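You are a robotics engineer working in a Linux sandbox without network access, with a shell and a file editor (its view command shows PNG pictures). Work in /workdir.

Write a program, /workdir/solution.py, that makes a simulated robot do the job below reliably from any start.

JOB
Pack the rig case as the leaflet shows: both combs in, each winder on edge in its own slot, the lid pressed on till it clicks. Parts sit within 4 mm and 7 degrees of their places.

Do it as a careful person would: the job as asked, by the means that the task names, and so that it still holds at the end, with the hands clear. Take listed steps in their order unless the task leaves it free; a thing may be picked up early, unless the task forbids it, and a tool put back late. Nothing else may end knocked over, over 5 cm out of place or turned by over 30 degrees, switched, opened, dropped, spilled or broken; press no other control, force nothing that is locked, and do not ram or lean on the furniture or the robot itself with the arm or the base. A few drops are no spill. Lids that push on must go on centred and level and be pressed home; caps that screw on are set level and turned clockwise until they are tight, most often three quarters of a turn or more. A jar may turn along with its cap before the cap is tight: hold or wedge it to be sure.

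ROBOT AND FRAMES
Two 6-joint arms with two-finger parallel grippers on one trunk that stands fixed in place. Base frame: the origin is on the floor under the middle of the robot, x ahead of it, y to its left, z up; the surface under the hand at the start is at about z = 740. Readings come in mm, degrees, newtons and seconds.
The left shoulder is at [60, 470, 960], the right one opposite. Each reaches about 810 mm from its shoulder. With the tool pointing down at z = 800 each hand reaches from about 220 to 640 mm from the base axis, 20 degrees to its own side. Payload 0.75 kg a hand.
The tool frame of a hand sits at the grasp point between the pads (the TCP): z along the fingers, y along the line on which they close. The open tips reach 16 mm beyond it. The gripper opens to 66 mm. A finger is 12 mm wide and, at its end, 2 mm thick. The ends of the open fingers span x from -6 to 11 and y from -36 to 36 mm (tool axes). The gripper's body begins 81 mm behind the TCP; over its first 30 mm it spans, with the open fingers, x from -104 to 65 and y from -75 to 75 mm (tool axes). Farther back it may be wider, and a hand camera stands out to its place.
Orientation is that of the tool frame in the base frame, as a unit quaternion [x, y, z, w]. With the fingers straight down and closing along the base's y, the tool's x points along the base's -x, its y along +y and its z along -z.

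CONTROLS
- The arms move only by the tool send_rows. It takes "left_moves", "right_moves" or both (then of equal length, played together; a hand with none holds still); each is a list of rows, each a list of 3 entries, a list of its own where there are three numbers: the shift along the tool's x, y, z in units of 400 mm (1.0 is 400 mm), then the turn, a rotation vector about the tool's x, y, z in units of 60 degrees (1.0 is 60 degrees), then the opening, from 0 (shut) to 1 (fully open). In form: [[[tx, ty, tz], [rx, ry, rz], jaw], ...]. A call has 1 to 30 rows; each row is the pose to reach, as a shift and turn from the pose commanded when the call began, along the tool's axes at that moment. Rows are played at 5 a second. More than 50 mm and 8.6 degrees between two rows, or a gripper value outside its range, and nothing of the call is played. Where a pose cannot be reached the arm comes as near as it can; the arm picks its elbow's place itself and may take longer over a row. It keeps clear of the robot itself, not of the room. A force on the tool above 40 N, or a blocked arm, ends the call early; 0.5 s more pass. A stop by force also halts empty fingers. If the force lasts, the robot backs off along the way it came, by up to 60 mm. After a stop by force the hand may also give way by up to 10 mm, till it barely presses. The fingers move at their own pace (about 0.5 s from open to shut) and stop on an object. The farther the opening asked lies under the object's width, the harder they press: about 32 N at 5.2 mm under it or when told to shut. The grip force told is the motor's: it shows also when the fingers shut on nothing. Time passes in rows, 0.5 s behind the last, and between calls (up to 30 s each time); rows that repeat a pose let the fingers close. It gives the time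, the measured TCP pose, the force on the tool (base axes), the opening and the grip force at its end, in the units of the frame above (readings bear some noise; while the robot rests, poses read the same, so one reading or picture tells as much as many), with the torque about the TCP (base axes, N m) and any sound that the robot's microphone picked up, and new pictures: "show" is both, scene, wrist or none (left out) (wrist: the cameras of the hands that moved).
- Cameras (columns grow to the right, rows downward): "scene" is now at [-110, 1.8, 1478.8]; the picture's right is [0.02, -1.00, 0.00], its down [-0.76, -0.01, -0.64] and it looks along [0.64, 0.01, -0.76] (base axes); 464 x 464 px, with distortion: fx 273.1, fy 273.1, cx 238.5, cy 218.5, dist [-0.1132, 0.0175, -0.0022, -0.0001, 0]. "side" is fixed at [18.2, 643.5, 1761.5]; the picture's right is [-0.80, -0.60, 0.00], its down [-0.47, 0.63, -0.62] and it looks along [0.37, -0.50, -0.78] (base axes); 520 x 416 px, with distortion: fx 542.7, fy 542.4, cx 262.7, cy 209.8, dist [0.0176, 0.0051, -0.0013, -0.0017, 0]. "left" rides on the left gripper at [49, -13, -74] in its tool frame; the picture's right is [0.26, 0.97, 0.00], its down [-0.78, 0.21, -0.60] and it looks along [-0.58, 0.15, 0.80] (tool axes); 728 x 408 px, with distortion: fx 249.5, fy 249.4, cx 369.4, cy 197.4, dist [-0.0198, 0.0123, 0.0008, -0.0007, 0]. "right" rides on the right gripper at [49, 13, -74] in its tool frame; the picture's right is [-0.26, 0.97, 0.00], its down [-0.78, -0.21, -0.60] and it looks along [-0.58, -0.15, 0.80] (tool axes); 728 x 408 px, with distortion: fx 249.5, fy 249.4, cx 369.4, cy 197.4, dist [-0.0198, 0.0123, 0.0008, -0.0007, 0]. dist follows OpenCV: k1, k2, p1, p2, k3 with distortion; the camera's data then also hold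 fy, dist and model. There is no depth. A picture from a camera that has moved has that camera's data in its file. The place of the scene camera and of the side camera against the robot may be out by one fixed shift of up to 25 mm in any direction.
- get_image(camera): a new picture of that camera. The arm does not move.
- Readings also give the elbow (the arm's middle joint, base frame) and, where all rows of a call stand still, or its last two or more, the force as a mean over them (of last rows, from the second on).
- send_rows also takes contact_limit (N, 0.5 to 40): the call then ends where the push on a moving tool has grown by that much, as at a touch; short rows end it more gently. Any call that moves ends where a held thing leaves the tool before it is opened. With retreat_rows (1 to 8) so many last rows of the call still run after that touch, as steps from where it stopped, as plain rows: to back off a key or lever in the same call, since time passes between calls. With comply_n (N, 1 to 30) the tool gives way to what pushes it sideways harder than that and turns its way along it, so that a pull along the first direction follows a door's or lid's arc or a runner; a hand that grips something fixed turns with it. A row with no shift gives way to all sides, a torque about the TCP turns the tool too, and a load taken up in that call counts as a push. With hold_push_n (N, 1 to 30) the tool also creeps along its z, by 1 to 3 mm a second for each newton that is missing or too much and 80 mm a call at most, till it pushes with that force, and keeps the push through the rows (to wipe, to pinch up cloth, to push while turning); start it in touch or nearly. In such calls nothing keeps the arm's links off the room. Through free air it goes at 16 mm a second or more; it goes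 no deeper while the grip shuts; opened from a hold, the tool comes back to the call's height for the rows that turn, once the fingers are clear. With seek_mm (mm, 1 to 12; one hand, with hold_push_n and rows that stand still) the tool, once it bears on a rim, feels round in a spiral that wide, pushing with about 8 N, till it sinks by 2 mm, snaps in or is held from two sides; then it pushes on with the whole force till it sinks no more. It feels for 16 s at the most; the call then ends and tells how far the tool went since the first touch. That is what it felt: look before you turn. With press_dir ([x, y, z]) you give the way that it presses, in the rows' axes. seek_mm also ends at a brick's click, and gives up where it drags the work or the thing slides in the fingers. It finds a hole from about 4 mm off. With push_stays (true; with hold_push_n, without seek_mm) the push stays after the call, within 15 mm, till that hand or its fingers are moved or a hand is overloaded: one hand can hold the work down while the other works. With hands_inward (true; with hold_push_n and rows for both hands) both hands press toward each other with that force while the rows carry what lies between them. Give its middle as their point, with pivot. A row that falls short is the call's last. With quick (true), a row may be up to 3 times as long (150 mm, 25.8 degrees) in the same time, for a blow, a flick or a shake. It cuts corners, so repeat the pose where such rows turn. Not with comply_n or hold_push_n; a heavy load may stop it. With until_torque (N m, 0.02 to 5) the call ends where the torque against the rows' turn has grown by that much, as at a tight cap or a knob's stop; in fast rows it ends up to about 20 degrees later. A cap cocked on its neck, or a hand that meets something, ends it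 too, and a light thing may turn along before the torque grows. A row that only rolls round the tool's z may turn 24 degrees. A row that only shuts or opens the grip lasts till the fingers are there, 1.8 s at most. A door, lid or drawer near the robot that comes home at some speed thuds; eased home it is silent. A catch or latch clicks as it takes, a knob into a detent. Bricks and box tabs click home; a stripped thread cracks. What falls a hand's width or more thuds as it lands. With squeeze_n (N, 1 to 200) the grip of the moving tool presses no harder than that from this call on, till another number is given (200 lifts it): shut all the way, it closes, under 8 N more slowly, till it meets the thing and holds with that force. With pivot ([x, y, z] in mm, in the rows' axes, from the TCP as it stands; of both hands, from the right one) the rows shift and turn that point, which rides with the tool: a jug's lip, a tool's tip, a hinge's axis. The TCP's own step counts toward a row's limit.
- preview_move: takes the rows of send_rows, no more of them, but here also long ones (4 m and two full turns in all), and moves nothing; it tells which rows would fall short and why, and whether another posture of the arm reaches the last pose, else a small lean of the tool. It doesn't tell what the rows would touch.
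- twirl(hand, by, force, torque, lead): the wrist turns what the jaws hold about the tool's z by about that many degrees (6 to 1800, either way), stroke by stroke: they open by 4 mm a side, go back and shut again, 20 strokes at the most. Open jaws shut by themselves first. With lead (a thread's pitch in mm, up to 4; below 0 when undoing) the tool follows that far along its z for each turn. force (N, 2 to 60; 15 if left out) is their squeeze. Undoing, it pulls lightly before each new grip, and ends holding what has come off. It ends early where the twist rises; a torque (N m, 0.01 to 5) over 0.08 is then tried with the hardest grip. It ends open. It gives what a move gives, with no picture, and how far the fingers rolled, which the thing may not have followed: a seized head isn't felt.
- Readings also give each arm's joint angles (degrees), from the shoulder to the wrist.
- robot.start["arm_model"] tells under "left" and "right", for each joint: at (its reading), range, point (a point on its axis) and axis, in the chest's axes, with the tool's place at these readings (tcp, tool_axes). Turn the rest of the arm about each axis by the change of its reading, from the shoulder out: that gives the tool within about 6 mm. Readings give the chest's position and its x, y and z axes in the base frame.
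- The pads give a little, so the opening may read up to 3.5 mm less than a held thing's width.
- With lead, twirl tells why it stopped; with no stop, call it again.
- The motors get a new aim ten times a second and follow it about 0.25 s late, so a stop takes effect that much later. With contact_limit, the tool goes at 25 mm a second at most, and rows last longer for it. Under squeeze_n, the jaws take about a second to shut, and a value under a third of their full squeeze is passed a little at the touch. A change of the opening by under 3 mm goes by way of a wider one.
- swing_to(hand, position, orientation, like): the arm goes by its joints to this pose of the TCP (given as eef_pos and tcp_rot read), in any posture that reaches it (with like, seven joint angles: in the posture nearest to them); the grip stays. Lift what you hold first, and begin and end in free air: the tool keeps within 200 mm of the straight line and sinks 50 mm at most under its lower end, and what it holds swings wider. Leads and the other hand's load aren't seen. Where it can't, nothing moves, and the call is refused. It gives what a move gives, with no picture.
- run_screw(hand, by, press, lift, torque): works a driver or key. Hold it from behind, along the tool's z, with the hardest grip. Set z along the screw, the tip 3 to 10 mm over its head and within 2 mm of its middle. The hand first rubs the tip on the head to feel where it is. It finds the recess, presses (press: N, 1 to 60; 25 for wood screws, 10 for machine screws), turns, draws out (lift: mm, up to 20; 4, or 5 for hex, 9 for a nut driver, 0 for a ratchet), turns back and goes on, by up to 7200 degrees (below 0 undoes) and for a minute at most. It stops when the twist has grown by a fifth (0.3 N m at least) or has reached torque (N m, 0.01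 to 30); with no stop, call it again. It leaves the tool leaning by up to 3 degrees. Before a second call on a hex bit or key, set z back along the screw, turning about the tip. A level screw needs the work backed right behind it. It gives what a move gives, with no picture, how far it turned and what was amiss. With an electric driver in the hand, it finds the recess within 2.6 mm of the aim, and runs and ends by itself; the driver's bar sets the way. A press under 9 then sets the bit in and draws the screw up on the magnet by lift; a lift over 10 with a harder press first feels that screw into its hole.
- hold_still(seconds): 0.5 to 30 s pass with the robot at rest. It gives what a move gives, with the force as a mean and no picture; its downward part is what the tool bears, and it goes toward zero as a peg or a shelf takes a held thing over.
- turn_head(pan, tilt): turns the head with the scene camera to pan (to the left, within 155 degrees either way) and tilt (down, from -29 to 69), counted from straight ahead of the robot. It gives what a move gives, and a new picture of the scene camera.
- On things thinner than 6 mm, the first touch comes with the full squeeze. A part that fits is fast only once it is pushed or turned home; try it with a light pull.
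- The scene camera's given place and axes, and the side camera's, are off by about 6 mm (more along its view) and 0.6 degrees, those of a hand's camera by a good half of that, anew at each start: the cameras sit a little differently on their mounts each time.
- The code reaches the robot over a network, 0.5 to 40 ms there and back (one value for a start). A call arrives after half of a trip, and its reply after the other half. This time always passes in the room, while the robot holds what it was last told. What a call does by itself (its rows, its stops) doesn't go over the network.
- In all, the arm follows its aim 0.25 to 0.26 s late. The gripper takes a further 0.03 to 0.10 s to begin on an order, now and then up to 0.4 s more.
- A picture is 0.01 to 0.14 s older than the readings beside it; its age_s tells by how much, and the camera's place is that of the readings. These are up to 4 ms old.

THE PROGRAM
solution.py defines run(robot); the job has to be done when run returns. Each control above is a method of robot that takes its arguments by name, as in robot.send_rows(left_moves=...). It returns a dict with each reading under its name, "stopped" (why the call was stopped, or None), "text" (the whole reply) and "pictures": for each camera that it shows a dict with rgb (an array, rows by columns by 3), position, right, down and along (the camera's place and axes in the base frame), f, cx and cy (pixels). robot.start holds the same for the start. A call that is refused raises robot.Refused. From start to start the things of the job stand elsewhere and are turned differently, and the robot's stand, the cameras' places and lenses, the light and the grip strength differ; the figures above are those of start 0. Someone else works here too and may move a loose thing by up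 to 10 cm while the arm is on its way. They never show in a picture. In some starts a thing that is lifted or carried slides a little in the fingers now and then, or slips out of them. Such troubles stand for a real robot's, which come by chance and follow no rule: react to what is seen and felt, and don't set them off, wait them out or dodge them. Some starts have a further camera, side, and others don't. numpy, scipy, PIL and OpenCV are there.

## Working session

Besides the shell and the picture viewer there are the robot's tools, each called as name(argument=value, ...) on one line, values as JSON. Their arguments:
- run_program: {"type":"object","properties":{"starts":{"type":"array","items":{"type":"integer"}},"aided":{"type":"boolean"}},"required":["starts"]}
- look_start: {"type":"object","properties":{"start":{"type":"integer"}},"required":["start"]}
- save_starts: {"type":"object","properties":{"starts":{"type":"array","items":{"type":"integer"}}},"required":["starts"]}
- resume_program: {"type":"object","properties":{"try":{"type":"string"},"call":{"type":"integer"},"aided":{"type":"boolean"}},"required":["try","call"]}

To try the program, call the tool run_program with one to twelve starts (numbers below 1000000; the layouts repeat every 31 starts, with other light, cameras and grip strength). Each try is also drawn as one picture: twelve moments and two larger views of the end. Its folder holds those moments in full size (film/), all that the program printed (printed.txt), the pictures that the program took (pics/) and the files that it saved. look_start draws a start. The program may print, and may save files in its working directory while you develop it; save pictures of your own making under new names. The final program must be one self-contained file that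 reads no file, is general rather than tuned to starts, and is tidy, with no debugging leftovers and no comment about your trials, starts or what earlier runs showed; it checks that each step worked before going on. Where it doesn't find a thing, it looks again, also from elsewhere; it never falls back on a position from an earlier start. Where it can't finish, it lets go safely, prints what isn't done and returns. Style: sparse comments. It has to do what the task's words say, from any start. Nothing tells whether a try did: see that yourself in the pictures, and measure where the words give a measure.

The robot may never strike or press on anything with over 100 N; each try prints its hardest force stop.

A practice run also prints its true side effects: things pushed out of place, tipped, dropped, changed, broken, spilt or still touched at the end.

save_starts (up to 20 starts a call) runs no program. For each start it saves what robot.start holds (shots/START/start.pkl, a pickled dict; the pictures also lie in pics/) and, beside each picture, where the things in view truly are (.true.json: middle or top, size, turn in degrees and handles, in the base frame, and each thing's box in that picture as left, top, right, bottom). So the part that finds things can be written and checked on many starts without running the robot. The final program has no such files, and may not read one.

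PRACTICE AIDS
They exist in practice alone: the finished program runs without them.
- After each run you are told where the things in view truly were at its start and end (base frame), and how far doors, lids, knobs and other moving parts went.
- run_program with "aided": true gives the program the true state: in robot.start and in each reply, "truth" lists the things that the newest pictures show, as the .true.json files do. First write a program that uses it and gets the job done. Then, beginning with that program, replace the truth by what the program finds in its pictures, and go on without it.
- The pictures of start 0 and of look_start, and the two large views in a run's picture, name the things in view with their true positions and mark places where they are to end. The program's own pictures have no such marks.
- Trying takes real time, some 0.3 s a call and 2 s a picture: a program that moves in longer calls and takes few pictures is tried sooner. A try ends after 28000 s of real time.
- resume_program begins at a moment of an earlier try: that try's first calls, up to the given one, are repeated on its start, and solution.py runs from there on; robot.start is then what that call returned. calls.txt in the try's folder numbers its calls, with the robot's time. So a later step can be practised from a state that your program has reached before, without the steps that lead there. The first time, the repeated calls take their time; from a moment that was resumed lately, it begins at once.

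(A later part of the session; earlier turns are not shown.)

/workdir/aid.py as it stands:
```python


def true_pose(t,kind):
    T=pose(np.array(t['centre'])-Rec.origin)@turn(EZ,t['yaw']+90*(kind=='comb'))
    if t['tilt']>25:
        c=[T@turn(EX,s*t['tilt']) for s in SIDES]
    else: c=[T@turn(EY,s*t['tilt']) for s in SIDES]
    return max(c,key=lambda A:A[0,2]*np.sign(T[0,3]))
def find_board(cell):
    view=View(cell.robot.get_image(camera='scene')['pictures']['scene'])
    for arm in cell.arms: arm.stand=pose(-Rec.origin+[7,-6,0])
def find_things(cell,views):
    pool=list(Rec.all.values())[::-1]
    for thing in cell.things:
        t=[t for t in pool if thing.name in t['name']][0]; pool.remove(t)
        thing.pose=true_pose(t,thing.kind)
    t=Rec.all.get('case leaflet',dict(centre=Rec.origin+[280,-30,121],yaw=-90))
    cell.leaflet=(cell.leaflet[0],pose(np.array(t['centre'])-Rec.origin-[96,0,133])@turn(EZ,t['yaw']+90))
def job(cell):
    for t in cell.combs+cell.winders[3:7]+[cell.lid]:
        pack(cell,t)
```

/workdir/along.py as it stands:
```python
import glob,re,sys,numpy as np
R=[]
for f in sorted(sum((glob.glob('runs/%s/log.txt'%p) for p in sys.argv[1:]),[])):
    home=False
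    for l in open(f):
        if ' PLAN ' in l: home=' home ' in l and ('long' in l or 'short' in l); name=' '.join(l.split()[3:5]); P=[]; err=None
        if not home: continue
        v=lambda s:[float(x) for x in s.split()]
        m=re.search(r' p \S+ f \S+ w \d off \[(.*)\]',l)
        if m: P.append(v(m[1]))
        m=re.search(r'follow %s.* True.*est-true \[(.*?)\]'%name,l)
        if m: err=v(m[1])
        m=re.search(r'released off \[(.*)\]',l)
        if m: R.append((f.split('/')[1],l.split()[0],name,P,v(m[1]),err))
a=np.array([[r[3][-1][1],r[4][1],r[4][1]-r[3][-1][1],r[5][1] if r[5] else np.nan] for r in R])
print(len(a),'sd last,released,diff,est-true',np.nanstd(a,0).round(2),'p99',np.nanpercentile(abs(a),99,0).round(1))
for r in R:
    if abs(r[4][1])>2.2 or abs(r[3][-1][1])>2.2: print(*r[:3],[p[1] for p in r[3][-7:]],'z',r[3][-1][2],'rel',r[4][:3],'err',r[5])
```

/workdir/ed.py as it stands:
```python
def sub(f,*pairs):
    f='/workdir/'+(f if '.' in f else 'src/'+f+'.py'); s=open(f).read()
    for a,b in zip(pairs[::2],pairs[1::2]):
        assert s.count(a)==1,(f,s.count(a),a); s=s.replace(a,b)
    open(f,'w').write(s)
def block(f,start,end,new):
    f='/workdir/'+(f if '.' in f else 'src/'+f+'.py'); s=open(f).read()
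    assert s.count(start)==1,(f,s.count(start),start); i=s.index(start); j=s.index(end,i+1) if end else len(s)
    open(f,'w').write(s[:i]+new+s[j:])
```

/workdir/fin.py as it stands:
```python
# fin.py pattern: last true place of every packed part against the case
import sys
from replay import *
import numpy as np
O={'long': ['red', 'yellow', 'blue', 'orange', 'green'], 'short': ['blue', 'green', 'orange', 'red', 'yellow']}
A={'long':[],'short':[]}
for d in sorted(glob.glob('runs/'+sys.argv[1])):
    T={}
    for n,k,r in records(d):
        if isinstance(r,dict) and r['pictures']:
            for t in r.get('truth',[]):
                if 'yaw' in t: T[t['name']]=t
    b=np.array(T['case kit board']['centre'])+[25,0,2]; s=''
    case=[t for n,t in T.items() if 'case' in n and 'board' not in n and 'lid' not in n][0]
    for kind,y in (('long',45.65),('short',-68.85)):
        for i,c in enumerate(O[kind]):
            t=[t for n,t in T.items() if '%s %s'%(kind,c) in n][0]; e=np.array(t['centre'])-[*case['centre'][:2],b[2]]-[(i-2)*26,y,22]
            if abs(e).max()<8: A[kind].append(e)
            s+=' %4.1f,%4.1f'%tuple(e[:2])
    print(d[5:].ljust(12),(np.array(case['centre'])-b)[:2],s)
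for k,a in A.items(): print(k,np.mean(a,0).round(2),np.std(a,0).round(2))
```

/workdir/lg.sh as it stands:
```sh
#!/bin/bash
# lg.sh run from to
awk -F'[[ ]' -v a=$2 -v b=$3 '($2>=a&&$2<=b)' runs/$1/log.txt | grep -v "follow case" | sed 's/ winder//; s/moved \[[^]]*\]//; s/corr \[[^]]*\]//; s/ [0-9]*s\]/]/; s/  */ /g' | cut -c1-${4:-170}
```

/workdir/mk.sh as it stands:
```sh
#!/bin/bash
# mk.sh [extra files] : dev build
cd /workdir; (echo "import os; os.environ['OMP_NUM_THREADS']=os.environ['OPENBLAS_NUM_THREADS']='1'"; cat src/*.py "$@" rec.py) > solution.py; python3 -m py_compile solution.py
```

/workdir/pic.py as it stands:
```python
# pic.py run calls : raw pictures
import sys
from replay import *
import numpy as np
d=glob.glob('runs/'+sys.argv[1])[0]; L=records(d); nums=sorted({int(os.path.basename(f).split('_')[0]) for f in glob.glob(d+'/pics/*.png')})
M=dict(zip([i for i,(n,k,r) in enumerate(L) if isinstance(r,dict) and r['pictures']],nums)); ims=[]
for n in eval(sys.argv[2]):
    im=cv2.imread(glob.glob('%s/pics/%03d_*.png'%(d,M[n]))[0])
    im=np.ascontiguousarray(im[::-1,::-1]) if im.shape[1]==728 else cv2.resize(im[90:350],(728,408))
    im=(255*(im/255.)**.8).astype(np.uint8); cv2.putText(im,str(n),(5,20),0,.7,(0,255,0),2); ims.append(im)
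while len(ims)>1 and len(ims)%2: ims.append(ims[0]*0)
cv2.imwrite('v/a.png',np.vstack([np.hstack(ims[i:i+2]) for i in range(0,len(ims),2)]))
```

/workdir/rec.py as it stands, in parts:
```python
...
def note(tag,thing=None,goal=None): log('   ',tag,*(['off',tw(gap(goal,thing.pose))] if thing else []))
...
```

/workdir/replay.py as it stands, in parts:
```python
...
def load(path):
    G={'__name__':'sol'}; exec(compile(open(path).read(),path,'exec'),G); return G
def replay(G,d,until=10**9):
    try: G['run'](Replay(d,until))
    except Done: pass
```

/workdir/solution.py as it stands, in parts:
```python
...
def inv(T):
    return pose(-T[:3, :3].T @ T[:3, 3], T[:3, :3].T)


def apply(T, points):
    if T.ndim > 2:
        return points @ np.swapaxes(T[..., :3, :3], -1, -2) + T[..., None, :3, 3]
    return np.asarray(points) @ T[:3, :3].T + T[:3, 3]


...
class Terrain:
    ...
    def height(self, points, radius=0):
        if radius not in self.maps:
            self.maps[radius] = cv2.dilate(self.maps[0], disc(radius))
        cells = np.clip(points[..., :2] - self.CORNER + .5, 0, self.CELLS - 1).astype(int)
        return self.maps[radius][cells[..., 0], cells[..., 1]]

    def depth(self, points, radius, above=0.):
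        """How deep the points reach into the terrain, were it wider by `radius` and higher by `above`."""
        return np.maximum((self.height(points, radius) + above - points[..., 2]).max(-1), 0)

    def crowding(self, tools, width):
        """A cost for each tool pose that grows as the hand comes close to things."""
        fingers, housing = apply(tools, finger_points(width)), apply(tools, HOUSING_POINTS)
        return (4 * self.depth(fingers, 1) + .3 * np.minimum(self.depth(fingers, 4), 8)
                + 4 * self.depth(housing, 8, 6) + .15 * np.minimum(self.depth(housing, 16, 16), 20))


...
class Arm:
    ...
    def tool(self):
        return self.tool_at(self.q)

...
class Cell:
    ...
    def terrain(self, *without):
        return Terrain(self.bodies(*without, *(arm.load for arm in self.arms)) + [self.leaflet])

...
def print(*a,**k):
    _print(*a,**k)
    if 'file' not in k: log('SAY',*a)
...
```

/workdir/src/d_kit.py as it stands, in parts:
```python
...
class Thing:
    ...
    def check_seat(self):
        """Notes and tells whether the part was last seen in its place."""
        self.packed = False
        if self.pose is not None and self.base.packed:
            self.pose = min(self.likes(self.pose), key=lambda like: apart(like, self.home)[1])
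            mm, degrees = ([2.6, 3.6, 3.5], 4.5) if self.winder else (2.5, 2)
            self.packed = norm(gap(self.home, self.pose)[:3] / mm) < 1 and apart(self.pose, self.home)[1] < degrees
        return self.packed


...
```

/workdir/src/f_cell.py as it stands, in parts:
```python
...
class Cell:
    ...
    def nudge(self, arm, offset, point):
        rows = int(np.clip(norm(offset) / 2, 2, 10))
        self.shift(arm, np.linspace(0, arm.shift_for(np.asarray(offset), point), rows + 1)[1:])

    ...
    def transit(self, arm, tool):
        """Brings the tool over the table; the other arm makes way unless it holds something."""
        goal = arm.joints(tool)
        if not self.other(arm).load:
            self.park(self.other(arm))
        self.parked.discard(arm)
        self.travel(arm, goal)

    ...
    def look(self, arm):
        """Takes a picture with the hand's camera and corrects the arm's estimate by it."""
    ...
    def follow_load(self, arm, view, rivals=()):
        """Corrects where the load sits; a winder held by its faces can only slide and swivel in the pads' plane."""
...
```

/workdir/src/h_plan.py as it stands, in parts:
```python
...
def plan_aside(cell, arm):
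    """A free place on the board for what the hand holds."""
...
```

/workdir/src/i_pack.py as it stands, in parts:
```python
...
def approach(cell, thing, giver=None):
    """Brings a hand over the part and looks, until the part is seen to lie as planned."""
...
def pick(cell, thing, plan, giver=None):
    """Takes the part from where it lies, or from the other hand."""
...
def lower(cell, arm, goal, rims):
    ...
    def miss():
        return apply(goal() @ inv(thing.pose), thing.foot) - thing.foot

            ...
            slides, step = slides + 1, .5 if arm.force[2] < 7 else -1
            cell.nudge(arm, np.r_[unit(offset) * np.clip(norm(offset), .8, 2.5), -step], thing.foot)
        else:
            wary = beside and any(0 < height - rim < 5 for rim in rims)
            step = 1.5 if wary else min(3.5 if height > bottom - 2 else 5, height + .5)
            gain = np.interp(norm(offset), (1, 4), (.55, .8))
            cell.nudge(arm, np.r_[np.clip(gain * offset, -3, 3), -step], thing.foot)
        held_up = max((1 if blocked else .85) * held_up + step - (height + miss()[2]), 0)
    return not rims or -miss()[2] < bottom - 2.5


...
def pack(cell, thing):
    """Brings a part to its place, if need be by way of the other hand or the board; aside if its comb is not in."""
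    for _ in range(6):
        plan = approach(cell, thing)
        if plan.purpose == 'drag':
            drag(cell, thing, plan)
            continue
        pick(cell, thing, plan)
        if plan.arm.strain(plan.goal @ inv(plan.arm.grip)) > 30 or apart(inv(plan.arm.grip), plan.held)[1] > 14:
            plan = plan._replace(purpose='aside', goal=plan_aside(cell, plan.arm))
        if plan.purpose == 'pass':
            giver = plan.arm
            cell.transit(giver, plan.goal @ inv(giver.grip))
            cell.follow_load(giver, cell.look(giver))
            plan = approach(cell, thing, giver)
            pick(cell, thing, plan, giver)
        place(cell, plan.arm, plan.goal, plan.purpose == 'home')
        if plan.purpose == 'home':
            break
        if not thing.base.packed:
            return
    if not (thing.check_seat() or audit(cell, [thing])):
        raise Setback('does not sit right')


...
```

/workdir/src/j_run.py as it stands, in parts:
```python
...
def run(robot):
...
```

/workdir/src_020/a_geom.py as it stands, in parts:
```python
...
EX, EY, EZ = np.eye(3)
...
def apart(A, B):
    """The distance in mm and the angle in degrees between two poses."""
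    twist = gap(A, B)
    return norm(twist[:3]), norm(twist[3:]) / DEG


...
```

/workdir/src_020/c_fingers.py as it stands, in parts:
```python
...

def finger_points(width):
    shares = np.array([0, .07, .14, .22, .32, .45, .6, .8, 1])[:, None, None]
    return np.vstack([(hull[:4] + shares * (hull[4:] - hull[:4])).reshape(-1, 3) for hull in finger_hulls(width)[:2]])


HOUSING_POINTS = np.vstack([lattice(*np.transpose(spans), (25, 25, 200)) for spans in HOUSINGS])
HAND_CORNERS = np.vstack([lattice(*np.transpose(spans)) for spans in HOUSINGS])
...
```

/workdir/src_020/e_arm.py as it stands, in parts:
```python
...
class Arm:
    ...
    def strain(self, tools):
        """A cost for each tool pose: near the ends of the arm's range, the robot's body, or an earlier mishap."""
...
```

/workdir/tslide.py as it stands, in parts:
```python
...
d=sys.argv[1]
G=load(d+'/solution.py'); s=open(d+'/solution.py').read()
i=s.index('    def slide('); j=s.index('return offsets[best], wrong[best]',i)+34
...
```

```bash
cd /workdir && cat > tcrowd.py <<'EOF'
import sys
from replay import *
import numpy as np
d=sys.argv[1]
G=load(d+'/solution.py'); f0=G['place']; inv,apply=G['inv'],G['apply']
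def place(cell,arm,goal,homing):
    t=cell.terrain(); tool=goal@inv(arm.grip)
    c=t.crowding(tool,arm.width+6)
    if c>1.5:
        f,h=apply(tool,G['finger_points'](arm.width+6)),apply(tool,G['HOUSING_POINTS'])
        print(d[5:],G['Rec'].n,arm.load.name,homing,'crowd %.1f'%c,'fing %.1f %.1f'%(t.depth(f,1),t.depth(f,4)),'hous %.1f %.1f'%(t.depth(h,8,6),t.depth(h,16,16)),'z',tool[:3,2].round(2),flush=True)
    return f0(cell,arm,goal,homing)
G['place']=place; G['_print']=lambda *a,**k:None
replay(G,d)
EOF
export OMP_NUM_THREADS=1; ls -d runs/024_start* | LOGF=/dev/null timeout 570 xargs -P2 -n1 python3 tcrowd.py; cat src/c_fingers.py; python3 pic.py 024_start6227 "(517,526)"
```

```text
024_start6201 132 long orange winder True crowd 7.7 fing 1.5 6.4 hous 0.0 0.0 z [ 0.06 -0.53 -0.85]
024_start6202 219 long yellow winder True crowd 1.8 fing 0.0 6.0 hous 0.0 0.0 z [ 0.05 -0.64 -0.77]
024_start6202 246 long red winder True crowd 2.3 fing 0.0 2.7 hous 0.0 10.0 z [ 0.02 -0.7  -0.71]
024_start6201 323 short orange winder True crowd 5.2 fing 1.1 2.1 hous 0.0 0.0 z [-0.    0.39 -0.92]
024_start6206 212 long blue winder True crowd 1.9 fing 0.0 6.4 hous 0.0 0.0 z [ 0.03 -0.64 -0.77]
024_start6203 302 short red winder True crowd 6.9 fing 1.3 6.3 hous 0.0 0.0 z [ 0.06  0.51 -0.86]
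024_start6206 359 short red winder True crowd 4.3 fing 0.7 4.3 hous 0.0 0.0 z [-0.01  0.28 -0.96]
024_start6212 362 short green winder True crowd 1.6 fing 0.0 5.5 hous 0.0 0.0 z [ 0.    0.52 -0.85]
024_start6220 359 short orange winder True crowd 4.7 fing 1.0 1.8 hous 0.0 0.0 z [-0.    0.41 -0.91]
024_start6220 434 short blue winder True crowd 2.4 fing 0.0 4.7 hous 0.0 6.7 z [ 0.03 -0.63 -0.77]
024_start6223 369 short red winder True crowd 1.6 fing 0.0 5.3 hous 0.0 0.0 z [ 0.    0.43 -0.91]
024_start6226 373 short orange winder True crowd 1.7 fing 0.4 0.4 hous 0.0 0.0 z [ 0.03  0.41 -0.91]
024_start6227 180 long orange winder True crowd 12.7 fing 2.9 2.9 hous 0.0 0.0 z [ 0.05 -0.65 -0.76]
024_start6227 316 short yellow winder True crowd 3.0 fing 0.0 0.0 hous 0.0 35.6 z [ 0.04  0.8  -0.59]
024_start6227 513 short blue winder True crowd 19.7 fing 0.0 0.0 hous 4.2 27.3 z [ 0.02 -0.77 -0.64]
024_start6227 559 short blue winder False crowd 2.3 fing 0.0 0.0 hous 0.0 15.3 z [-0.   -0.81 -0.59]
024_start6228 311 short yellow winder True crowd 3.4 fing 0.8 0.8 hous 0.0 0.0 z [-0.01  0.54 -0.84]


# ---------------------------------------------------------------- the gripper

TIP = np.array([3., 0, 15.6])
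PAD = TIP - 5 * EZ
WIDE = 66.
DOWN = turn(EY, 180)
HOUSINGS = [((-38, 38), (-75, 75), (-110, -81)), ((-34, 34), (-34, 34), (-235, -110)),
            ((-110, -34), (-24, 24), (-155, -108)), ((38, 57), (-24, 24), (-90, -69)),
            ((57, 66), (-24, 24), (-92, -81))]


def finger_edges(width):
    """The outline of both fingers as their own camera sees it, in the tool's frame."""
    points, along, change = [], [], []
    back, front = np.array([-1.75, width / 2 - .06, 15.55]), np.array([7.86, width / 2 - .06, 15.5])
    inner, outer, thick = np.array([-.356, .098, -1]), np.array([.206, .421, -1]), 2.7 * EY
    for side in SIDES:
        for a, b, n in ((back + 55 * inner, back + 3 * inner, 30),
                        (.85 * back + .15 * front, .15 * back + .85 * front, 8),
                        (front + thick + 2 * outer, front + thick + 26 * outer, 20)):
            points.append(np.linspace(a, b, n) * [1, side, 1])
            along.append(np.tile(unit(b - a) * [1, side, 1], (n, 1)))
            change.append(np.tile(side * EX, (n, 1)))
    return Edges(np.vstack(points), np.vstack(along), np.vstack(change))


def finger_hulls(width):
    """Convex pieces that cover the fingers; each row is a level z with its x and y spans."""
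    blade = [(15.8, -2, 8.2, 0, 2.9), (-55, -27, 23, 6.8, 32.5)]
    knuckle = [(-22, 0, 16, 4, 18), (-42, 0, 26, 6, 26), (-55, 0, 27, 7.5, 29), (-80, -29, 22, 8.6, 34)]
    return [np.array([(x, side * (width / 2 + y), z) for z, *s in piece for x in s[:2] for y in s[2:]])
            for piece in (blade, knuckle) for side in SIDES]


def finger_points(width):
    shares = np.array([0, .07, .14, .22, .32, .45, .6, .8, 1])[:, None, None]
    return np.vstack([(hull[:4] + shares * (hull[4:] - hull[:4])).reshape(-1, 3) for hull in finger_hulls(width)[:2]])


HOUSING_POINTS = np.vstack([lattice(*np.transpose(spans), (25, 25, 200)) for spans in HOUSINGS])
HAND_CORNERS = np.vstack([lattice(*np.transpose(spans)) for spans in HOUSINGS])


def hand_distance(points, width):
    """How far sets of points in the tool's frame keep from the hand; the housings count as 10 mm larger."""
    fingers = finger_points(width).reshape(2, -1, 4, 3)
    slices = np.concatenate([fingers[:, :-1:2], fingers[:, 2::2]], 2).reshape(-1, 8, 3)
    lo = np.vstack([slices.min(1), np.array(HOUSINGS)[..., 0] - 10])
    hi = np.vstack([slices.max(1), np.array(HOUSINGS)[..., 1] + 10])
    return np.min([norm(points - np.clip(points, a, b)) for a, b in zip(lo, hi)], (0, -1))
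```

View /workdir/v/a.png

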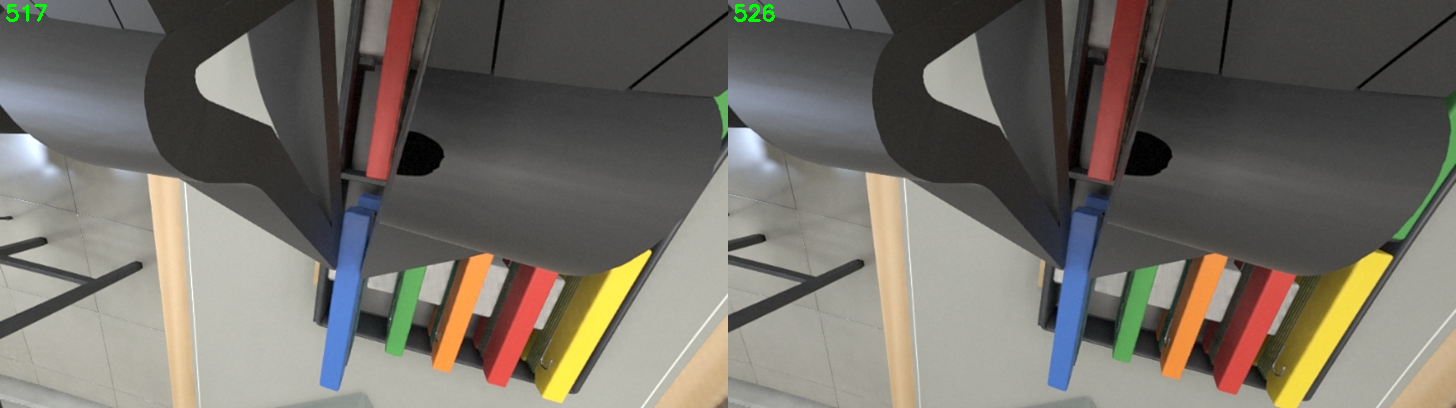

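```bash
cd /workdir && cat > t1.py <<'EOF'
import sys
from replay import *
import numpy as np
np.set_printoptions(precision=1,suppress=True,linewidth=200)
d='runs/024_start6227'
G=load(d+'/solution.py'); f0=G['Cell'].conclude; inv,apply=G['inv'],G['apply']
def conc(cell,arm,reply,aim):
    n=G['Rec'].n
    if 515<=n<=557:
        t=cell.terrain(); h=apply(arm.tool,G['HOUSING_POINTS']); k=np.argmin(h[:,2]-t.height(h,8))
        print(n,np.degrees(arm.q),np.degrees(arm.q-aim),arm.force,np.array(reply['left_ft_torque'])*10,arm.tool[:3,3],h[k],t.height(h,8)[k],'reach' in reply['text'])
    return f0(cell,arm,reply,aim)
G['Cell'].conclude=conc; G['_print']=lambda *a,**k:None
replay(G,d,560)
EOF
OMP_NUM_THREADS=1 python3 t1.py; ls runs/024_start6227/film | head -30
```

```text
515 [-40.1  57.8  52.1 -49.6  47.6 -96.4] [ 0.2  0.4  0.5  0.1 -0.2  0.3] [-0.7  0.8  2.7] [ 0.  -2.3  1.5] [-54.5 -32.7  88.3] [-53.7 120.8  73.7] 24.188854 False
516 [-39.3  59.9  54.2 -59.   45.4 -86.2] [-0.1  0.4 -0.1  0.8  0.3 -0.6] [ 4.7 -3.5  2.9] [ 0.7  1.  -2.5] [-52.6 -32.9  68. ] [-74.8 119.2  41.5] 24.198608 False
517 [-39.3  60.   54.2 -59.   45.5 -86.2] [-0.1  0.5 -0.1  0.8  0.3 -0.6] [ 3.5 -3.   3.6] [ 0.8  1.2 -2.2] [-52.7 -32.8  67.5] [-75.  119.3  41. ] 24.198608 False
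518 [-39.3  60.2  54.6 -59.5  45.2 -85.6] [-0.   0.4  0.2  0.6  0.3 -0.4] [-2.5  2.4  3.5] [ 0.5  1.  -1.5] [-53.1 -32.3  63.6] [-75.6 119.8  37.2] 24.199446 False
519 [-39.3  60.4  54.6 -59.6  45.  -85.6] [ 0.2  0.2  0.2  0.8  0.5 -0.7] [-6.4  5.9  7.4] [ 6.4  1.4 -1.5] [-52.7 -32.2  61.7] [-75.8 119.8  35.4] 24.199446 False
520 [-39.3  60.4  54.6 -59.9  44.7 -85.4] [ 0.3 -0.1  0.1  0.8  0.4 -1. ] [-3.8  4.2  9.4] [10.9  1.5 -0.6] [-51.7 -32.8  62.3] [-75.5 119.   35.4] 24.199446 False
521 [-39.3  60.4  54.5 -60.   44.7 -85.4] [ 0.4 -0.1  0.2  0.6  0.4 -0.6] [-3.6  4.9 10.4] [11.4  1.7 -1.1] [-51.6 -32.9  62.4] [-75.4 118.9  35.3] 24.199446 False
522 [-39.3  60.4  54.5 -60.   44.6 -85.4] [ 0.4 -0.   0.3  0.4  0.3 -0.4] [-1.8  3.   9.2] [10.   2.2 -1. ] [-51.6 -33.   62.3] [-75.5 118.8  35.2] 24.199446 False
523 [-39.4  60.4  54.5 -59.8  44.6 -85.6] [ 0.5 -0.   0.5  0.4  0.3 -0.2] [-7.1  9.7  8.5] [ 9.1  2.  -0.6] [-51.8 -33.2  62.1] [-75.8 118.6  35.4] 24.199446 False
524 [-39.4  60.4  54.6 -60.1  44.2 -85.3] [ 0.6  0.2 -0.7  1.1  0.4 -1.2] [11.3 -5.4 11. ] [21.5  1.8 -0.5] [-50.8 -33.3  62.1] [-75.3 118.3  34.9] 24.199446 False
525 [-39.6  60.1  55.2 -60.2  43.8 -84.7] [ 0.3  0.  -0.1  0.9  0.  -0.5] [-0.9  2.5  7.9] [11.2 -1.4  1.1] [-53.2 -34.3  62. ] [-29.  117.8  37.1] 37.630894 False
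526 [-39.6  60.1  55.2 -60.3  43.8 -84.7] [ 0.3  0.  -0.   0.8  0.  -0.5] [-1.7  2.8  8. ] [12.  -0.9  0.8] [-53.3 -34.3  62. ] [-29.  117.8  37. ] 37.630894 False
527 [-39.6  60.1  55.3 -60.5  44.  -84.4] [-0.   0.1 -0.1  0.5 -0.1 -0.3] [ 5.7 -4.3  7.8] [12.4 -1.2  1.5] [-53.6 -34.2  62.4] [-29.  117.8  37. ] 37.630894 False
528 [-39.5  60.1  55.3 -60.9  44.  -84.1] [-0.1  0.3 -0.1  0.1 -0.2 -0.1] [ 9.8 -8.   7.2] [14.2 -0.5  1.1] [-53.1 -34.   62.9] [-28.6 117.8  36.9] 37.630894 False
529 [-39.5  59.9  55.6 -61.1  44.  -83.8] [-0.2  0.4 -0.2 -0.1 -0.3  0.1] [ 11.7 -10.6   6.9] [15.8 -0.8  1.4] [-53.9 -33.9  63.1] [-29.2 117.9  36.9] 37.630894 False
530 [-39.5  59.9  55.7 -61.5  44.  -83.3] [-0.2  0.1 -0.3 -0.  -0.2 -0.1] [ 12.1 -10.    8.7] [18.6  0.2  1. ] [-53.6 -33.7  63.6] [-28.7 118.   36.9] 37.630894 False
531 [-39.3  59.7  56.  -61.2  44.  -83.4] [-0.1  0.1 -0.   0.2 -0.2 -0.1] [ 2.2 -2.5  7.4] [10.  -0.7  1. ] [-53.2 -31.8  63.1] [-76.3 119.9  35. ] 24.193682 False
532 [-39.3  59.7  56.  -61.3  44.1 -83.4] [-0.1  0.1 -0.   0.1 -0.1 -0. ] [ 1.  -3.6  9.1] [11.6 -0.6  0.4] [-53.2 -31.8  63.2] [-76.4 119.8  34.9] 24.193682 False
533 [-39.4  59.8  55.9 -60.9  44.1 -83.8] [ 0.2 -0.3  1.  -0.1 -0.1  0.7] [-12.5  11.3   9.3] [ 6.4  1.  -0.2] [-53.8 -32.4  63. ] [-76.9 119.4  35.2] 24.19129 False
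534 [-39.5  59.9  55.7 -60.8  44.1 -84. ] [ 0.2 -0.4  1.  -0.2 -0.2  0.6] [-13.7  11.6  10. ] [8.4 0.1 0.5] [-53.6 -32.9  62.9] [-76.9 118.9  35.2] 24.19129 False
535 [-39.5  59.9  55.6 -60.8  44.1 -84.1] [ 0.2 -0.5  0.9  0.1 -0.1  0.2] [-7.1  7.8 10.1] [10.9  0.9 -1.1] [-53.5 -32.9  62.8] [-76.8 118.9  35.1] 24.19129 False
536 [-39.4  60.4  54.6 -60.7  44.2 -84.6] [ 0.2  0.1 -0.1  0.1  0.  -0.3] [ 6.2 -3.6 10.3] [18.7  1.   0.8] [-51.2 -34.2  63.1] [-27.2 117.7  36.8] 37.630894 False
537 [-39.4  60.4  54.6 -60.7  44.2 -84.6] [ 0.2  0.1 -0.1  0.1  0.  -0.3] [ 5.5 -4.8  9.4] [17.5  0.7  0.7] [-51.3 -34.2  63.1] [-27.3 117.7  36.8] 37.630894 False
538 [-39.3  58.   55.1 -57.6  45.9 -88.4] [-0.1  3.   0.2  0.2 -0.2 -0.2] [10.4 -8.8 -7. ] [-0.5 -1.1  2. ] [-53.4 -31.3  82.1] [-52.8 120.9  57.2] 24.188856 False
539 [-39.3  58.   55.1 -57.5  46.  -88.4] [-0.1  3.   0.2  0.3 -0.1 -0.2] [ 8.9 -7.4 -6.4] [-0.8 -1.6  1.9] [-53.6 -31.1  82.1] [-52.7 121.1  57.4] 24.188856 False
540 [-39.3  59.9  54.6 -59.7  45.2 -85.5] [ 0.2  0.5  1.   0.2  0.2 -0. ] [-14.4  13.1   5. ] [ 0.6  1.1 -2.3] [-52.3 -32.7  67.9] [-75.  119.2  40.5] 24.194658 False
541 [-39.3  59.9  54.6 -59.7  45.2 -85.5] [ 0.2  0.5  0.9  0.2  0.2 -0. ] [-14.5  12.3   4.7] [ 1.   1.1 -2.4] [-52.3 -32.8  68.1] [-74.9 119.1  40.6] 24.194658 False
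542 [-39.3  60.2  54.5 -59.9  45.  -85.2] [ 0.2  0.5  0.9  0.3  0.2 -0.1] [-13.6  13.    4.8] [ 1.   1.1 -2.1] [-52.8 -33.1  64.5] [-75.4 118.8  37.2] 24.19956 False
543 [-39.3  60.4  54.5 -60.3  44.8 -84.7] [0.2 0.3 1.  0.2 0.1 0.1] [-10.4   9.    5.2] [ 2.6  1.1 -2.1] [-52.3 -33.5  63.3] [-26.9 118.2  37.3] 37.630894 False
544 [-39.3  60.5  54.4 -60.4  44.8 -84.6] [ 0.1 -0.   0.9  0.4  0.2 -0.3] [-14.2  13.6   8.9] [ 7.5  1.7 -1.1] [-51.9 -33.7  63.3] [-26.6 118.   37.2] 37.630894 False
545 [-39.2  60.5  54.5 -61.   44.7 -84.1] [ 0.   0.6  0.1  0.1  0.2 -0.4] [11.1 -9.   6.3] [16.3  1.8  0.3] [-51.4 -33.5  63.8] [-26.3 118.1  36.7] 37.630894 False
546 [-39.2  60.4  54.6 -61.2  44.7 -84. ] [ 0.   0.8 -0.1 -0.   0.2 -0.4] [11.5 -8.3  6.3] [14.7  1.4 -0.4] [-51.4 -33.3  64. ] [-26.4 118.2  36.7] 37.630894 False
547 [-39.2  60.4  54.6 -61.2  44.7 -84. ] [ 0.   1.  -0.4  0.1  0.2 -0.5] [10.7 -8.3  5.2] [14.3  1.6 -0.3] [-51.5 -33.4  64.1] [-26.4 118.2  36.7] 37.630894 False
548 [-39.2  59.9  55.5 -61.2  44.4 -83.3] [-0.   0.4  0.5  0.1  0.   0. ] [-4.4  2.4  4.9] [ 4.2 -0.9  0.6] [-52.6 -31.9  63.9] [-75.  119.8  35.2] 24.19956 False
549 [-39.2  59.9  55.5 -61.2  44.4 -83.3] [0.  0.4 0.5 0.1 0.  0. ] [-4.1  2.5  5.4] [ 4.7 -0.6  0.6] [-52.5 -31.9  63.8] [-74.9 119.8  35.1] 24.19956 False
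550 [-39.3  59.9  55.5 -61.2  44.4 -83.4] [0.3 0.6 0.4 0.  0.2 0.4] [-3.2  3.9  6. ] [ 4.3  1.6 -1.9] [-53.4 -32.7  63.7] [-75.6 119.1  35.1] 24.199957 False
551 [-39.5  60.1  55.3 -61.2  44.2 -83.4] [0.1 0.6 0.3 0.1 0.  0.3] [0.7 0.1 4.9] [ 9.7 -0.6 -0.1] [-53.3 -34.1  63.5] [-27.7 117.5  37. ] 37.630894 False
552 [-39.5  60.1  55.3 -61.2  44.2 -83.4] [0.1 0.6 0.3 0.1 0.  0.3] [ 0.4 -0.5  5.6] [ 9.2 -0.7  0.1] [-53.3 -34.1  63.5] [-27.7 117.5  37. ] 37.630894 False
553 [-39.4  59.9  55.7 -61.8  44.1 -82.9] [-0.2  1.  -0.4 -0.  -0.1 -0.1] [ 12.8 -12.1   4.3] [12.5 -1.   1.6] [-53.7 -33.7  63.8] [-28.3 117.8  36.7] 37.630894 False
554 [-39.4  59.7  56.  -61.9  44.1 -82.7] [-0.3  0.8 -0.2 -0.  -0.1 -0.1] [ 11.8 -12.3   3.3] [13.9 -1.1  2.1] [-53.8 -33.   64.4] [-76.3 118.6  34.9] 24.197227 False
555 [-39.4  59.7  56.  -61.9  44.1 -82.6] [-0.3  0.7 -0.2 -0.  -0.2 -0.1] [ 11.9 -11.3   4.3] [13.9 -1.4  1.6] [-53.7 -32.8  64.4] [-76.1 118.8  34.9] 24.197227 False
556 [-39.   59.7  56.1 -62.   44.4 -82.6] [ 0.1  0.6 -0.1 -0.   0.1 -0.2] [ 12.9 -10.6   5. ] [13.7  0.6 -0.1] [-51.7 -29.9  64. ] [-50.6 121.6  35.7] 24.197227 False
557 [-39.   59.7  56.2 -62.   44.4 -82.6] [ 0.1  0.6 -0.  -0.   0.1 -0.2] [11.9 -8.9  5.2] [14.1  1.  -0.2] [-51.7 -29.8  64. ] [-50.7 121.7  35.6] 24.197227 False
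00_0s.png
01_36s.png
02_77s.png
03_112s.png
04_164s.png
05_228s.png
06_354s.png
07_485s.png
08_632s.png
09_740s.png
10_867s.png
11_993s.png
```

```bash
cd /workdir && for p in 018 019 020; do python3 fin.py "$p*" | tail -2; done; cat >> along.py <<'EOF'
print()
for r in R:
    if r[5] and abs(r[5][1])>1.6: print(*r[:3],[p[1] for p in r[3][-4:]],'z',r[3][-1][2],'rel',r[4][:3],'err',r[5])
EOF
python3 along.py '018*' '019*' '020*' | sed -n '/^$/,$p'; python3 - <<'EOF'
import subprocess,numpy as np
A=[]
for p in ('018','019','020'):
    for l in subprocess.run(['python3','fin.py',p+'*'],capture_output=True,text=True).stdout.splitlines()[:-2]:
        import re
        v=[float(b) for a,b in re.findall(r'(-?[\d.]+), *(-?[\d.]+)',l)]; A+=v
        if max(map(abs,v))>2.3: print(l)
A=np.abs(A); print(len(A),np.sort(A)[-15:])
EOF
```

```text
long [ 0.18 -0.18  0.  ] [0.57 1.15 0.  ]
short [-0.18  0.14  0.  ] [0.74 0.93 0.  ]
long [-0.07 -0.45  0.  ] [0.7  1.15 0.  ]
short [-0.03 -0.02  0.  ] [0.75 0.74 0.  ]
long [-0.1  -0.43  0.  ] [0.83 1.2  0.  ]
short [ 0.13 -0.05  0.  ] [0.69 0.96 0.  ]

018_start13 [180 long blue [-0.3, -0.2, -0.3, -0.7] z 0.6 rel [-0.4, -1.4, 0.4] err [-0.6, -1.7, 0.4]
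018_start13 [391 short blue [0.0, 0.0, -1.2, -0.9] z 5.2 rel [0.3, -1.6, 2.9] err [-0.0, -1.8, 2.8]
019_start85 [366 short red [0.7, -0.5, -0.6, -0.7] z 0.3 rel [-1.2, 1.5, 2.7] err [-0.4, 2.6, 2.9]
019_start85 [415 short orange [1.0, 0.3, 0.3, 0.7] z 1.7 rel [0.8, 0.5, 0.9] err [-0.8, 1.7, 1.1]
019_start89 [213 long orange [1.1, -0.5, -0.7, -0.6] z 4.4 rel [1.3, -2.0, 1.4] err [0.7, -1.7, 1.4]
019_start90 [133 long green [0.1, 1.2, 0.6, -0.0] z 5.5 rel [0.3, -2.2, 1.1] err [0.1, -3.9, 1.3]
019_start90 [206 long orange [0.0, -0.4, -0.4, -0.7] z -0.5 rel [1.5, -1.3, 0.1] err [0.5, -4.3, 0.3]
019_start90 [233 long blue [0.1, 1.1, 1.1, -0.5] z 0.4 rel [0.7, -0.7, 0.1] err [-0.3, -4.4, 0.2]
019_start90 [258 long yellow [1.0, 0.6, -0.2, -0.3] z -0.5 rel [-0.1, -1.2, -0.1] err [-0.2, -3.3, -0.2]
019_start90 [426 short orange [1.6, 1.5, 1.5, 1.4] z 0.4 rel [-0.8, 0.1, 0.5] err [-0.7, -1.9, 0.5]
019_start90 [478 short blue [0.5, -0.0, -0.1, -0.5] z 1.0 rel [0.8, 0.1, 1.4] err [0.8, -1.9, 1.2]
020_start3100 [130 long green [-1.5, -0.9, 0.5, -0.1] z 5.5 rel [2.8, -0.3, 7.0] err [0.0, -1.7, 7.0]
020_start3129 [187 long orange [0.6, 1.0, 0.2, -0.2] z 0.3 rel [2.2, -0.4, 0.6] err [2.4, -1.8, 0.7]
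020_start3129 [265 long red [0.2, -0.9, -1.2, 1.6] z -0.6 rel [-0.4, 1.2, 0.1] err [1.4, -1.7, -0.1]
018_start13  [1. 0.]   0.0, 0.4  0.0,-0.6  0.0,-0.6  0.0,-0.6  1.0,-2.6  0.0,-1.2  0.0, 0.8  0.0,-0.2  0.0,-1.2  0.0,-1.2
018_start14  [0. 1.]  -1.0, 0.4  0.0,-2.6 -1.0,-0.6  0.0,-1.6 -1.0, 1.4 -1.0,-0.2 -1.0, 0.8  0.0,-0.2  0.0,-0.2  0.0,-0.2
018_start21  [0. 0.]   0.0, 0.4  0.0, 0.4  0.0, 1.4  0.0,-0.6  0.0, 0.4  1.0, 2.8  1.0,-0.2  1.0,-0.2  1.0, 0.8  1.0,-1.2
018_start22  [0. 0.]   1.0,-0.6  1.0,-0.6  1.0, 0.4  1.0,-0.6  1.0,-2.6 -1.0,-1.2 -1.0,-1.2 -1.0,-0.2  0.0, 0.8  0.0, 1.8
018_start30  [1. 0.]   0.0, 0.4  0.0,-0.6  0.0, 0.4  0.0, 2.4 -1.0,-1.6 -1.0, 0.8 -1.0, 1.8 -1.0, 0.8 -1.0, 0.8 -1.0, 0.8
019_start73  [0. 0.]   0.0, 2.4  0.0,-2.6  0.0, 0.4  0.0,-2.6  0.0,-2.6  1.0,-0.2  1.0,-2.2  1.0,-1.2  1.0,-1.2  1.0,-0.2
019_start80  [0. 0.]   0.0, 0.4  0.0,-0.6  0.0,-0.6  0.0,-2.6  0.0,-0.6  1.0,-0.2  0.0,-0.2  0.0,-0.2  0.0, 0.8  1.0, 0.8
019_start89  [0. 1.]   0.0, 0.4  0.0,-2.6  0.0,-0.6  0.0,-1.6  0.0,-0.6  0.0,-1.2  0.0,-1.2  0.0,-1.2  1.0,-0.2  0.0, 0.8
020_start3101 [1. 1.]   0.0,-2.6  0.0,-1.6  1.0,-0.6  0.0,-0.6  1.0,-1.6 -1.0,-1.2 -1.0,-1.2 -1.0,-1.2 -1.0,-0.2 -1.0,-0.2
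020_start3107 [0. 0.]   0.0,-0.6  0.0, 0.4 -1.0, 2.4 -1.0,-1.6 -1.0, 0.4  1.0,-1.2  1.0,-0.2  1.0,-0.2  1.0,-2.2  1.0,-1.2
020_start3109 [1. 1.]  -1.0, 0.4 -1.0, 1.4 -1.0,-1.6 -1.0,-2.6 -1.0,-1.6  0.0,-1.2  0.0,-0.2  0.0,-0.2  1.0,-1.2  0.0,-0.2
020_start3116 [0. 0.]   1.0, 2.4  1.0,-0.6  1.0, 0.4  1.0,-0.6  1.0, 1.4  0.0, 0.8  0.0, 0.8  0.0,-0.2  0.0, 1.8  0.0,-1.2
020_start3120 [1. 0.]  -1.0,-2.6 -1.0,-2.6 -1.0, 0.4 -1.0,-2.6 -1.0,-0.6  0.0, 0.8  0.0,-0.2  0.0,-1.2  0.0,-1.2  0.0,-0.2
330 [2.4 2.6 2.6 2.6 2.6 2.6 2.6 2.6 2.6 2.6 2.6 2.6 2.6 2.6 2.8]
```

```bash
cd /workdir && ./lg.sh 024_start6202 0 900 170 | grep -A60 "PLAN short blue" | grep -v "look \|follow case\|follow comb\| p [0-9]\|confirm" | head -16;  grep -h "PLAN" runs/024*/log.txt | awk '{for(i=1;i<=NF;i++) if($i=="cost" && $(i+1)>20) print}' | cut -c1-190
```

```text
[399] PLAN short blue at [164.7 352.9 -2.4] left pass cost 65.51 face 3 pad [-12. 0. 3.8] pitch 40.0 skew [-4.7 2.1 -48. ] goal [-133.6 152. 85. ] lean 45.0
[403] follow short blue True 87 0.88 
[407] follow short blue True 190 0.94 
[409] grasp off [0.9 -0.3 2. 0.2 -0.1 0.2]
[410] SAY short blue: the fingers missed it
[416] identify short blue 0.66
[428] PLAN short blue at [193. 353.1 -5.6] left pass cost 8.21 face 3 pad [-12. 0. 3.8] pitch 40.0 skew [0. -0. -8.] goal [-133.6 152. 85. ] lean 45.0
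[431] follow short blue True 87 0.86 
[435] follow short blue True 85 0.54 
[436] grasp off [-0. 0.2 0.4 0.5 -1.2 -1.3]
[439] follow short blue False 31 0.24 
[439] follow short blue True 155 0.88 
[439] held [7. 5. 7.]
[442] follow short blue True 121 0.95 
[442] PLAN short blue at [-132.5 152.6 84.1] right home cost 4.12 face 2 pad [24. -0. 8.] pitch -8.0 skew [0. 0. 0.] goal [-52.1 -69.5 21.9] lean 0.11
[444] follow short blue True 56 0.95 
[399 586s] PLAN short blue winder at [164.7 352.9 -2.4] left pass cost 65.51 face 3 pad [-12. 0. 3.8] pitch 40.0 skew [-4.7 2.1 -48. ] goal [-133.6 152. 85. ] lean 45.0
[345 506s] PLAN short green winder at [158.7 60.3 -7. ] left drag cost 40.64 face 3 pad [14.6 -0.1 11.5] pitch -39.5 skew [0. 0. 0.] goal [164.7 310.3 -7.5] lean 90.0
[386 583s] PLAN short green winder at [148.2 97.4 3.7] left aside cost 23.19 face 0 pad [24. 0. 8.] pitch 40.0 skew [-19.9 -2.8 15.8] goal [-115. 90. 15.] lean 0.0
[434 653s] PLAN short blue winder at [162.5 303.4 -6.9] left drag cost 36.41 face 1 pad [21.3 -0.6 11.4] pitch -35.8 skew [0. 0. 0.] goal [162.5 343.4 -7.5] lean 90.0
[437 663s] PLAN short blue winder at [162.4 302.9 -7.5] left drag cost 41.52 face 1 pad [9. -1.6 11.3] pitch -30.85 skew [0. 0. 0.] goal [162.4 342.9 -7.5] lean 90.0
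[444 678s] PLAN short blue winder at [166.3 339.2 -3.3] left pass cost 28.97 face 1 pad [12. -0. 3.6] pitch 32.0 skew [0. 0. 32.] goal [-116.6 56.8 85. ] lean 45.0
[438 644s] PLAN short blue winder at [157.7 -26.1 -7.4] right drag cost 22.0 face 3 pad [-8.8 -1.5 11.3] pitch -31.87 skew [0. 0. 0.] goal [169.7 -126.1 -7.5] lean 90.0
[501 748s] PLAN short blue winder at [131.9 95.4 16.1] left home cost 39.41 face 0 pad [24. 0. 12.] pitch 40.0 skew [-29.6 -6.3 23.4] goal [-52.6 -69.1 21.8] lean 2.08
```

```bash
cd /workdir && ./lg.sh 024_start6203 345 400 170 | grep -v "follow case\|follow comb\| p [0-9]\|confirm" | head -50; grep -c . runs/024*/log.txt; tail -qn1 runs/024*/log.txt
```

```text
[345] look left n 399 share 0.92 w 65.8
[345] follow short orange True 73 0.89 
[345] released off [0.7 0.1 1. -0.3 0.6 -0.3]
[345] PLAN short green at [158.7 60.3 -7. ] left drag cost 40.64 face 3 pad [14.6 -0.1 11.5] pitch -39.5 skew [0. 0. 0.] goal [164.7 310.3 -7.5] lean 90.0
[348] look left n 166 share 0.98 w 65.8
[348] follow short green True 134 0.91 
[355] look left n 194 share 0.97 w 66.0
[355] follow short green True 0 0.0 
[355] dragged off [4.3 -4.6 0.3 -0.6 -0.2 7.7]
[355] PLAN short green at [169. 305.7 -7.3] left pass cost 15.17 face 3 pad [24. -0. 3.4] pitch 24.0 skew [-0. 0. 24.] goal [-122.3 -26.8 85. ] lean 45.0
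[358] look left n 702 share 0.98 w 66.0
[358] follow short green True 96 0.94 
[362] look left n 407 share 0.95 w 47.0
[362] follow short green True 140 0.93 
[364] grasp off [-0. 0.5 -0.1 0.5 -0.7 0. ]
[367] look left n 648 share 0.97 w 28.8
[367] follow short green True 97 0.9 
[367] held [-0. -0. 12.]
[370] look left n 379 share 0.95 w 28.8
[370] follow short green True 102 0.84 
[370] PLAN short green at [-121.7 -27.6 84.9] right home cost 0.89 face 0 pad [-12. 0. 8.] pitch 16.0 skew [0. 0. 0.] goal [-25.7 -69.6 21.9] lean 0.09
[372] look right n 448 share 0.93 w 38.8
[372] follow short green True 38 1.0 
[376] look right n 409 share 0.92 w 24.8
[376] follow short green True 90 0.96 
[378] grasp off [0.5 -0.5 0.1 0.7 1.5 -2.4]
[383] look right n 398 share 0.97 w 8.8
[383] follow short green True 66 0.99 
[383] held [0. -1. 0.]
[385] look right n 349 share 0.93 w 8.8
[385] follow short green True 81 0.91 
[386] aligned off [-0.1 0.5 28.5 0.1 -0. -0. ]
[387] look right n 372 share 0.96 w 8.8
[387] follow short green True 75 0.86 
[399] look right n 337 share 0.87 w 66.0
[399] follow short green True 85 0.92 
[399] released off [-0.1 0.6 0.4 -0.6 0.8 0.5]
[399] PLAN short blue at [-181.9 234.4 14.9] left home cost 0.47 face 0 pad [0. 0. 8.] pitch 24.0 skew [0. 0. 0.] goal [-52.5 -68.7 21.8] lean 2.07
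runs/024_start6201/log.txt:486
runs/024_start6202/log.txt:519
runs/024_start6203/log.txt:479
runs/024_start6206/log.txt:564
runs/024_start6212/log.txt:488
runs/024_start6218/log.txt:493
runs/024_start6220/log.txt:520
runs/024_start6223/log.txt:567
runs/024_start6224/log.txt:545
runs/024_start6226/log.txt:563
runs/024_start6227/log.txt:693
runs/024_start6228/log.txt:537
[475 696s] cpu 50.36 {'locate': 2.9, 'track': 14.9, 'move': 1.1, 'look': 5.7, 'plan_move': 14.4, 'follow': 8.5}
[518 790s] cpu 57.1 {'locate': 3.6, 'track': 15.9, 'move': 1.4, 'look': 6.8, 'plan_move': 13.9, 'follow': 9.9}
[481 733s] cpu 50.79 {'locate': 3.0, 'track': 14.9, 'move': 1.3, 'look': 6.0, 'plan_move': 13.8, 'follow': 8.9}
[545 799s] cpu 57.9 {'locate': 3.5, 'track': 15.2, 'move': 1.4, 'look': 7.3, 'plan_move': 18.0, 'follow': 10.0}
[474 709s] cpu 55.21 {'locate': 3.5, 'track': 15.9, 'move': 1.2, 'look': 6.7, 'plan_move': 14.2, 'follow': 9.0}
[459 713s] cpu 50.89 {'locate': 3.0, 'track': 16.0, 'move': 1.2, 'look': 6.0, 'plan_move': 12.2, 'follow': 9.8}
[495 732s] cpu 53.1 {'locate': 3.5, 'track': 15.3, 'move': 1.2, 'look': 6.9, 'plan_move': 14.4, 'follow': 9.3}
[545 839s] cpu 65.78 {'locate': 3.8, 'track': 17.4, 'move': 1.4, 'look': 7.8, 'plan_move': 22.6, 'follow': 11.1}
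[538 844s] cpu 65.36 {'locate': 4.0, 'track': 15.7, 'move': 1.5, 'look': 7.7, 'plan_move': 23.4, 'follow': 10.3}
[556 842s] cpu 68.71 {'locate': 4.0, 'track': 16.6, 'move': 1.5, 'look': 7.8, 'plan_move': 25.2, 'follow': 10.3}
[658 993s] cpu 73.57 {'locate': 4.8, 'track': 19.7, 'move': 1.8, 'look': 9.7, 'plan_move': 21.5, 'follow': 13.5}
[532 788s] cpu 60.21 {'locate': 3.7, 'track': 16.5, 'move': 1.3, 'look': 7.4, 'plan_move': 18.7, 'follow': 10.7}
```

```bash
cd /workdir && cp -r src src_024 && PYTHONPATH=. python3 - <<'EOF'
from ed import *
sub('c_fingers',"(-155, -108))","(-155, -102))")
sub('d_kit',"[2.6, 3.6, 3.5]","[2.6, 3.2, 3.5]")
sub('i_pack',"""        if plan.arm.strain(plan.goal @ inv(plan.arm.grip)) > 30 or apart(inv(plan.arm.grip), plan.held)[1] > 14:
            plan = plan._replace(purpose='aside', goal=plan_aside(cell, plan.arm))
        if plan.purpose == 'pass':
            giver = plan.arm
            cell.transit(giver, plan.goal @ inv(giver.grip))
            cell.follow_load(giver, cell.look(giver))
            plan = approach(cell, thing, giver)
            pick(cell, thing, plan, giver)
""","""        arm, tool = plan.arm, plan.goal @ inv(plan.arm.grip)
        cramped = arm.strain(tool) > 30 or cell.terrain().crowding(tool, arm.width + 6) > 18
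        if cramped or apart(inv(arm.grip), plan.held)[1] > 14:
            plan = plan._replace(purpose='aside', goal=plan_aside(cell, arm))
        if plan.purpose == 'pass':
            cell.transit(arm, tool)
            cell.follow_load(arm, cell.look(arm))
            plan = approach(cell, thing, arm)
            pick(cell, thing, plan, arm)
""","""    return not rims or -miss()[2] < bottom - 2.5
""","""    past = not rims or -miss()[2] < bottom - 2.5
    for _ in range(2):
        if past and rims and thing.winder and abs(miss()[1]) > 1.2:
            cell.nudge(arm, .7 * miss() * EY, thing.foot)
            note('centred', thing, goal())
    return past
""")
EOF
./mk.sh; cat pt.sh; head -30 plantest.py
```

```text
#!/bin/bash
cd /workdir; export OMP_NUM_THREADS=1
(python3 -u plantest.py "${2:-range(0,16)}" 2>&1 | cat > /tmp/a.txt & python3 -u plantest.py "${3:-range(16,31)}" 2>&1 | cat > /tmp/b.txt; wait); cat /tmp/a.txt /tmp/b.txt | awk -v m=${1:-16} '/==|FAIL|Error/{print} /PLAN/{for(i=1;i<=NF;i++) if($i=="cost" && $(i+1)>m) print}' | sed 's/\[0 0s\] PLAN//; s/ winder//; s/lean.*//' | awk '/==/{h=$0; next} {if(h) print h; h=""; print}'
import os,sys,pickle,json,glob
os.environ['LOGF']='/dev/stdout'
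exec(open('/workdir/solution.py').read())
exec(open('/workdir/aid.py').read())
class R: pass
for s in eval(sys.argv[1]):
    r=R(); r.start=pickle.load(open(f'shots/{s}/start.pkl','rb'))
    Rec.all={}
    for f in glob.glob(f'shots/{s}/pics/*.true.json'):
        for t in json.load(open(f))['things']:
            if 'size' in t: Rec.all[t['name']+(str(t['centre']) if 'comb' in t['name'] else '')]=t
    Rec.origin=np.array(Rec.all['rig case']['centre'])-[0,0,12]
    cell=Cell(r)
    for arm in cell.arms: arm.stand=pose(-Rec.origin)
    try: find_things(cell,None)
    except Exception as e: _print(s,'skip',repr(e)); continue
    if s in (2,3,6,23,24,27,28): cell.leaflet=(cell.leaflet[0],pickle.load(open('leaf.pkl','rb'))[s])
    if s==26: cell.leaflet=(cell.leaflet[0],pose((211,32,-12)))
    if s==3: cell.leaflet=(cell.leaflet[0],pose((210,-38,-12))@turn(EZ,9.7))
    if s==2: cell.leaflet=(cell.leaflet[0],pose((196,-82,-12)))
    give_seats(cell,{'long': ['red', 'yellow', 'blue', 'orange', 'green'], 'short': ['blue', 'green', 'orange', 'red', 'yellow']})
    cell.combs[0].pose, cell.combs[1].pose = sorted((comb.pose for comb in cell.combs), key=lambda T: -T[1, 3])
    _print('==',s,Rec.origin,flush=True)
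    for _ in range(13):
        t=next_part(cell,collections.Counter())
        giver=None
        for k in range(6):
            try: p=plan_move(cell,t,giver)
            except Setback as e: _print('FAIL',t.name,t.pose[:3,3],t.pose[:3,0],e,flush=True); break
            t.pose=p.goal
```

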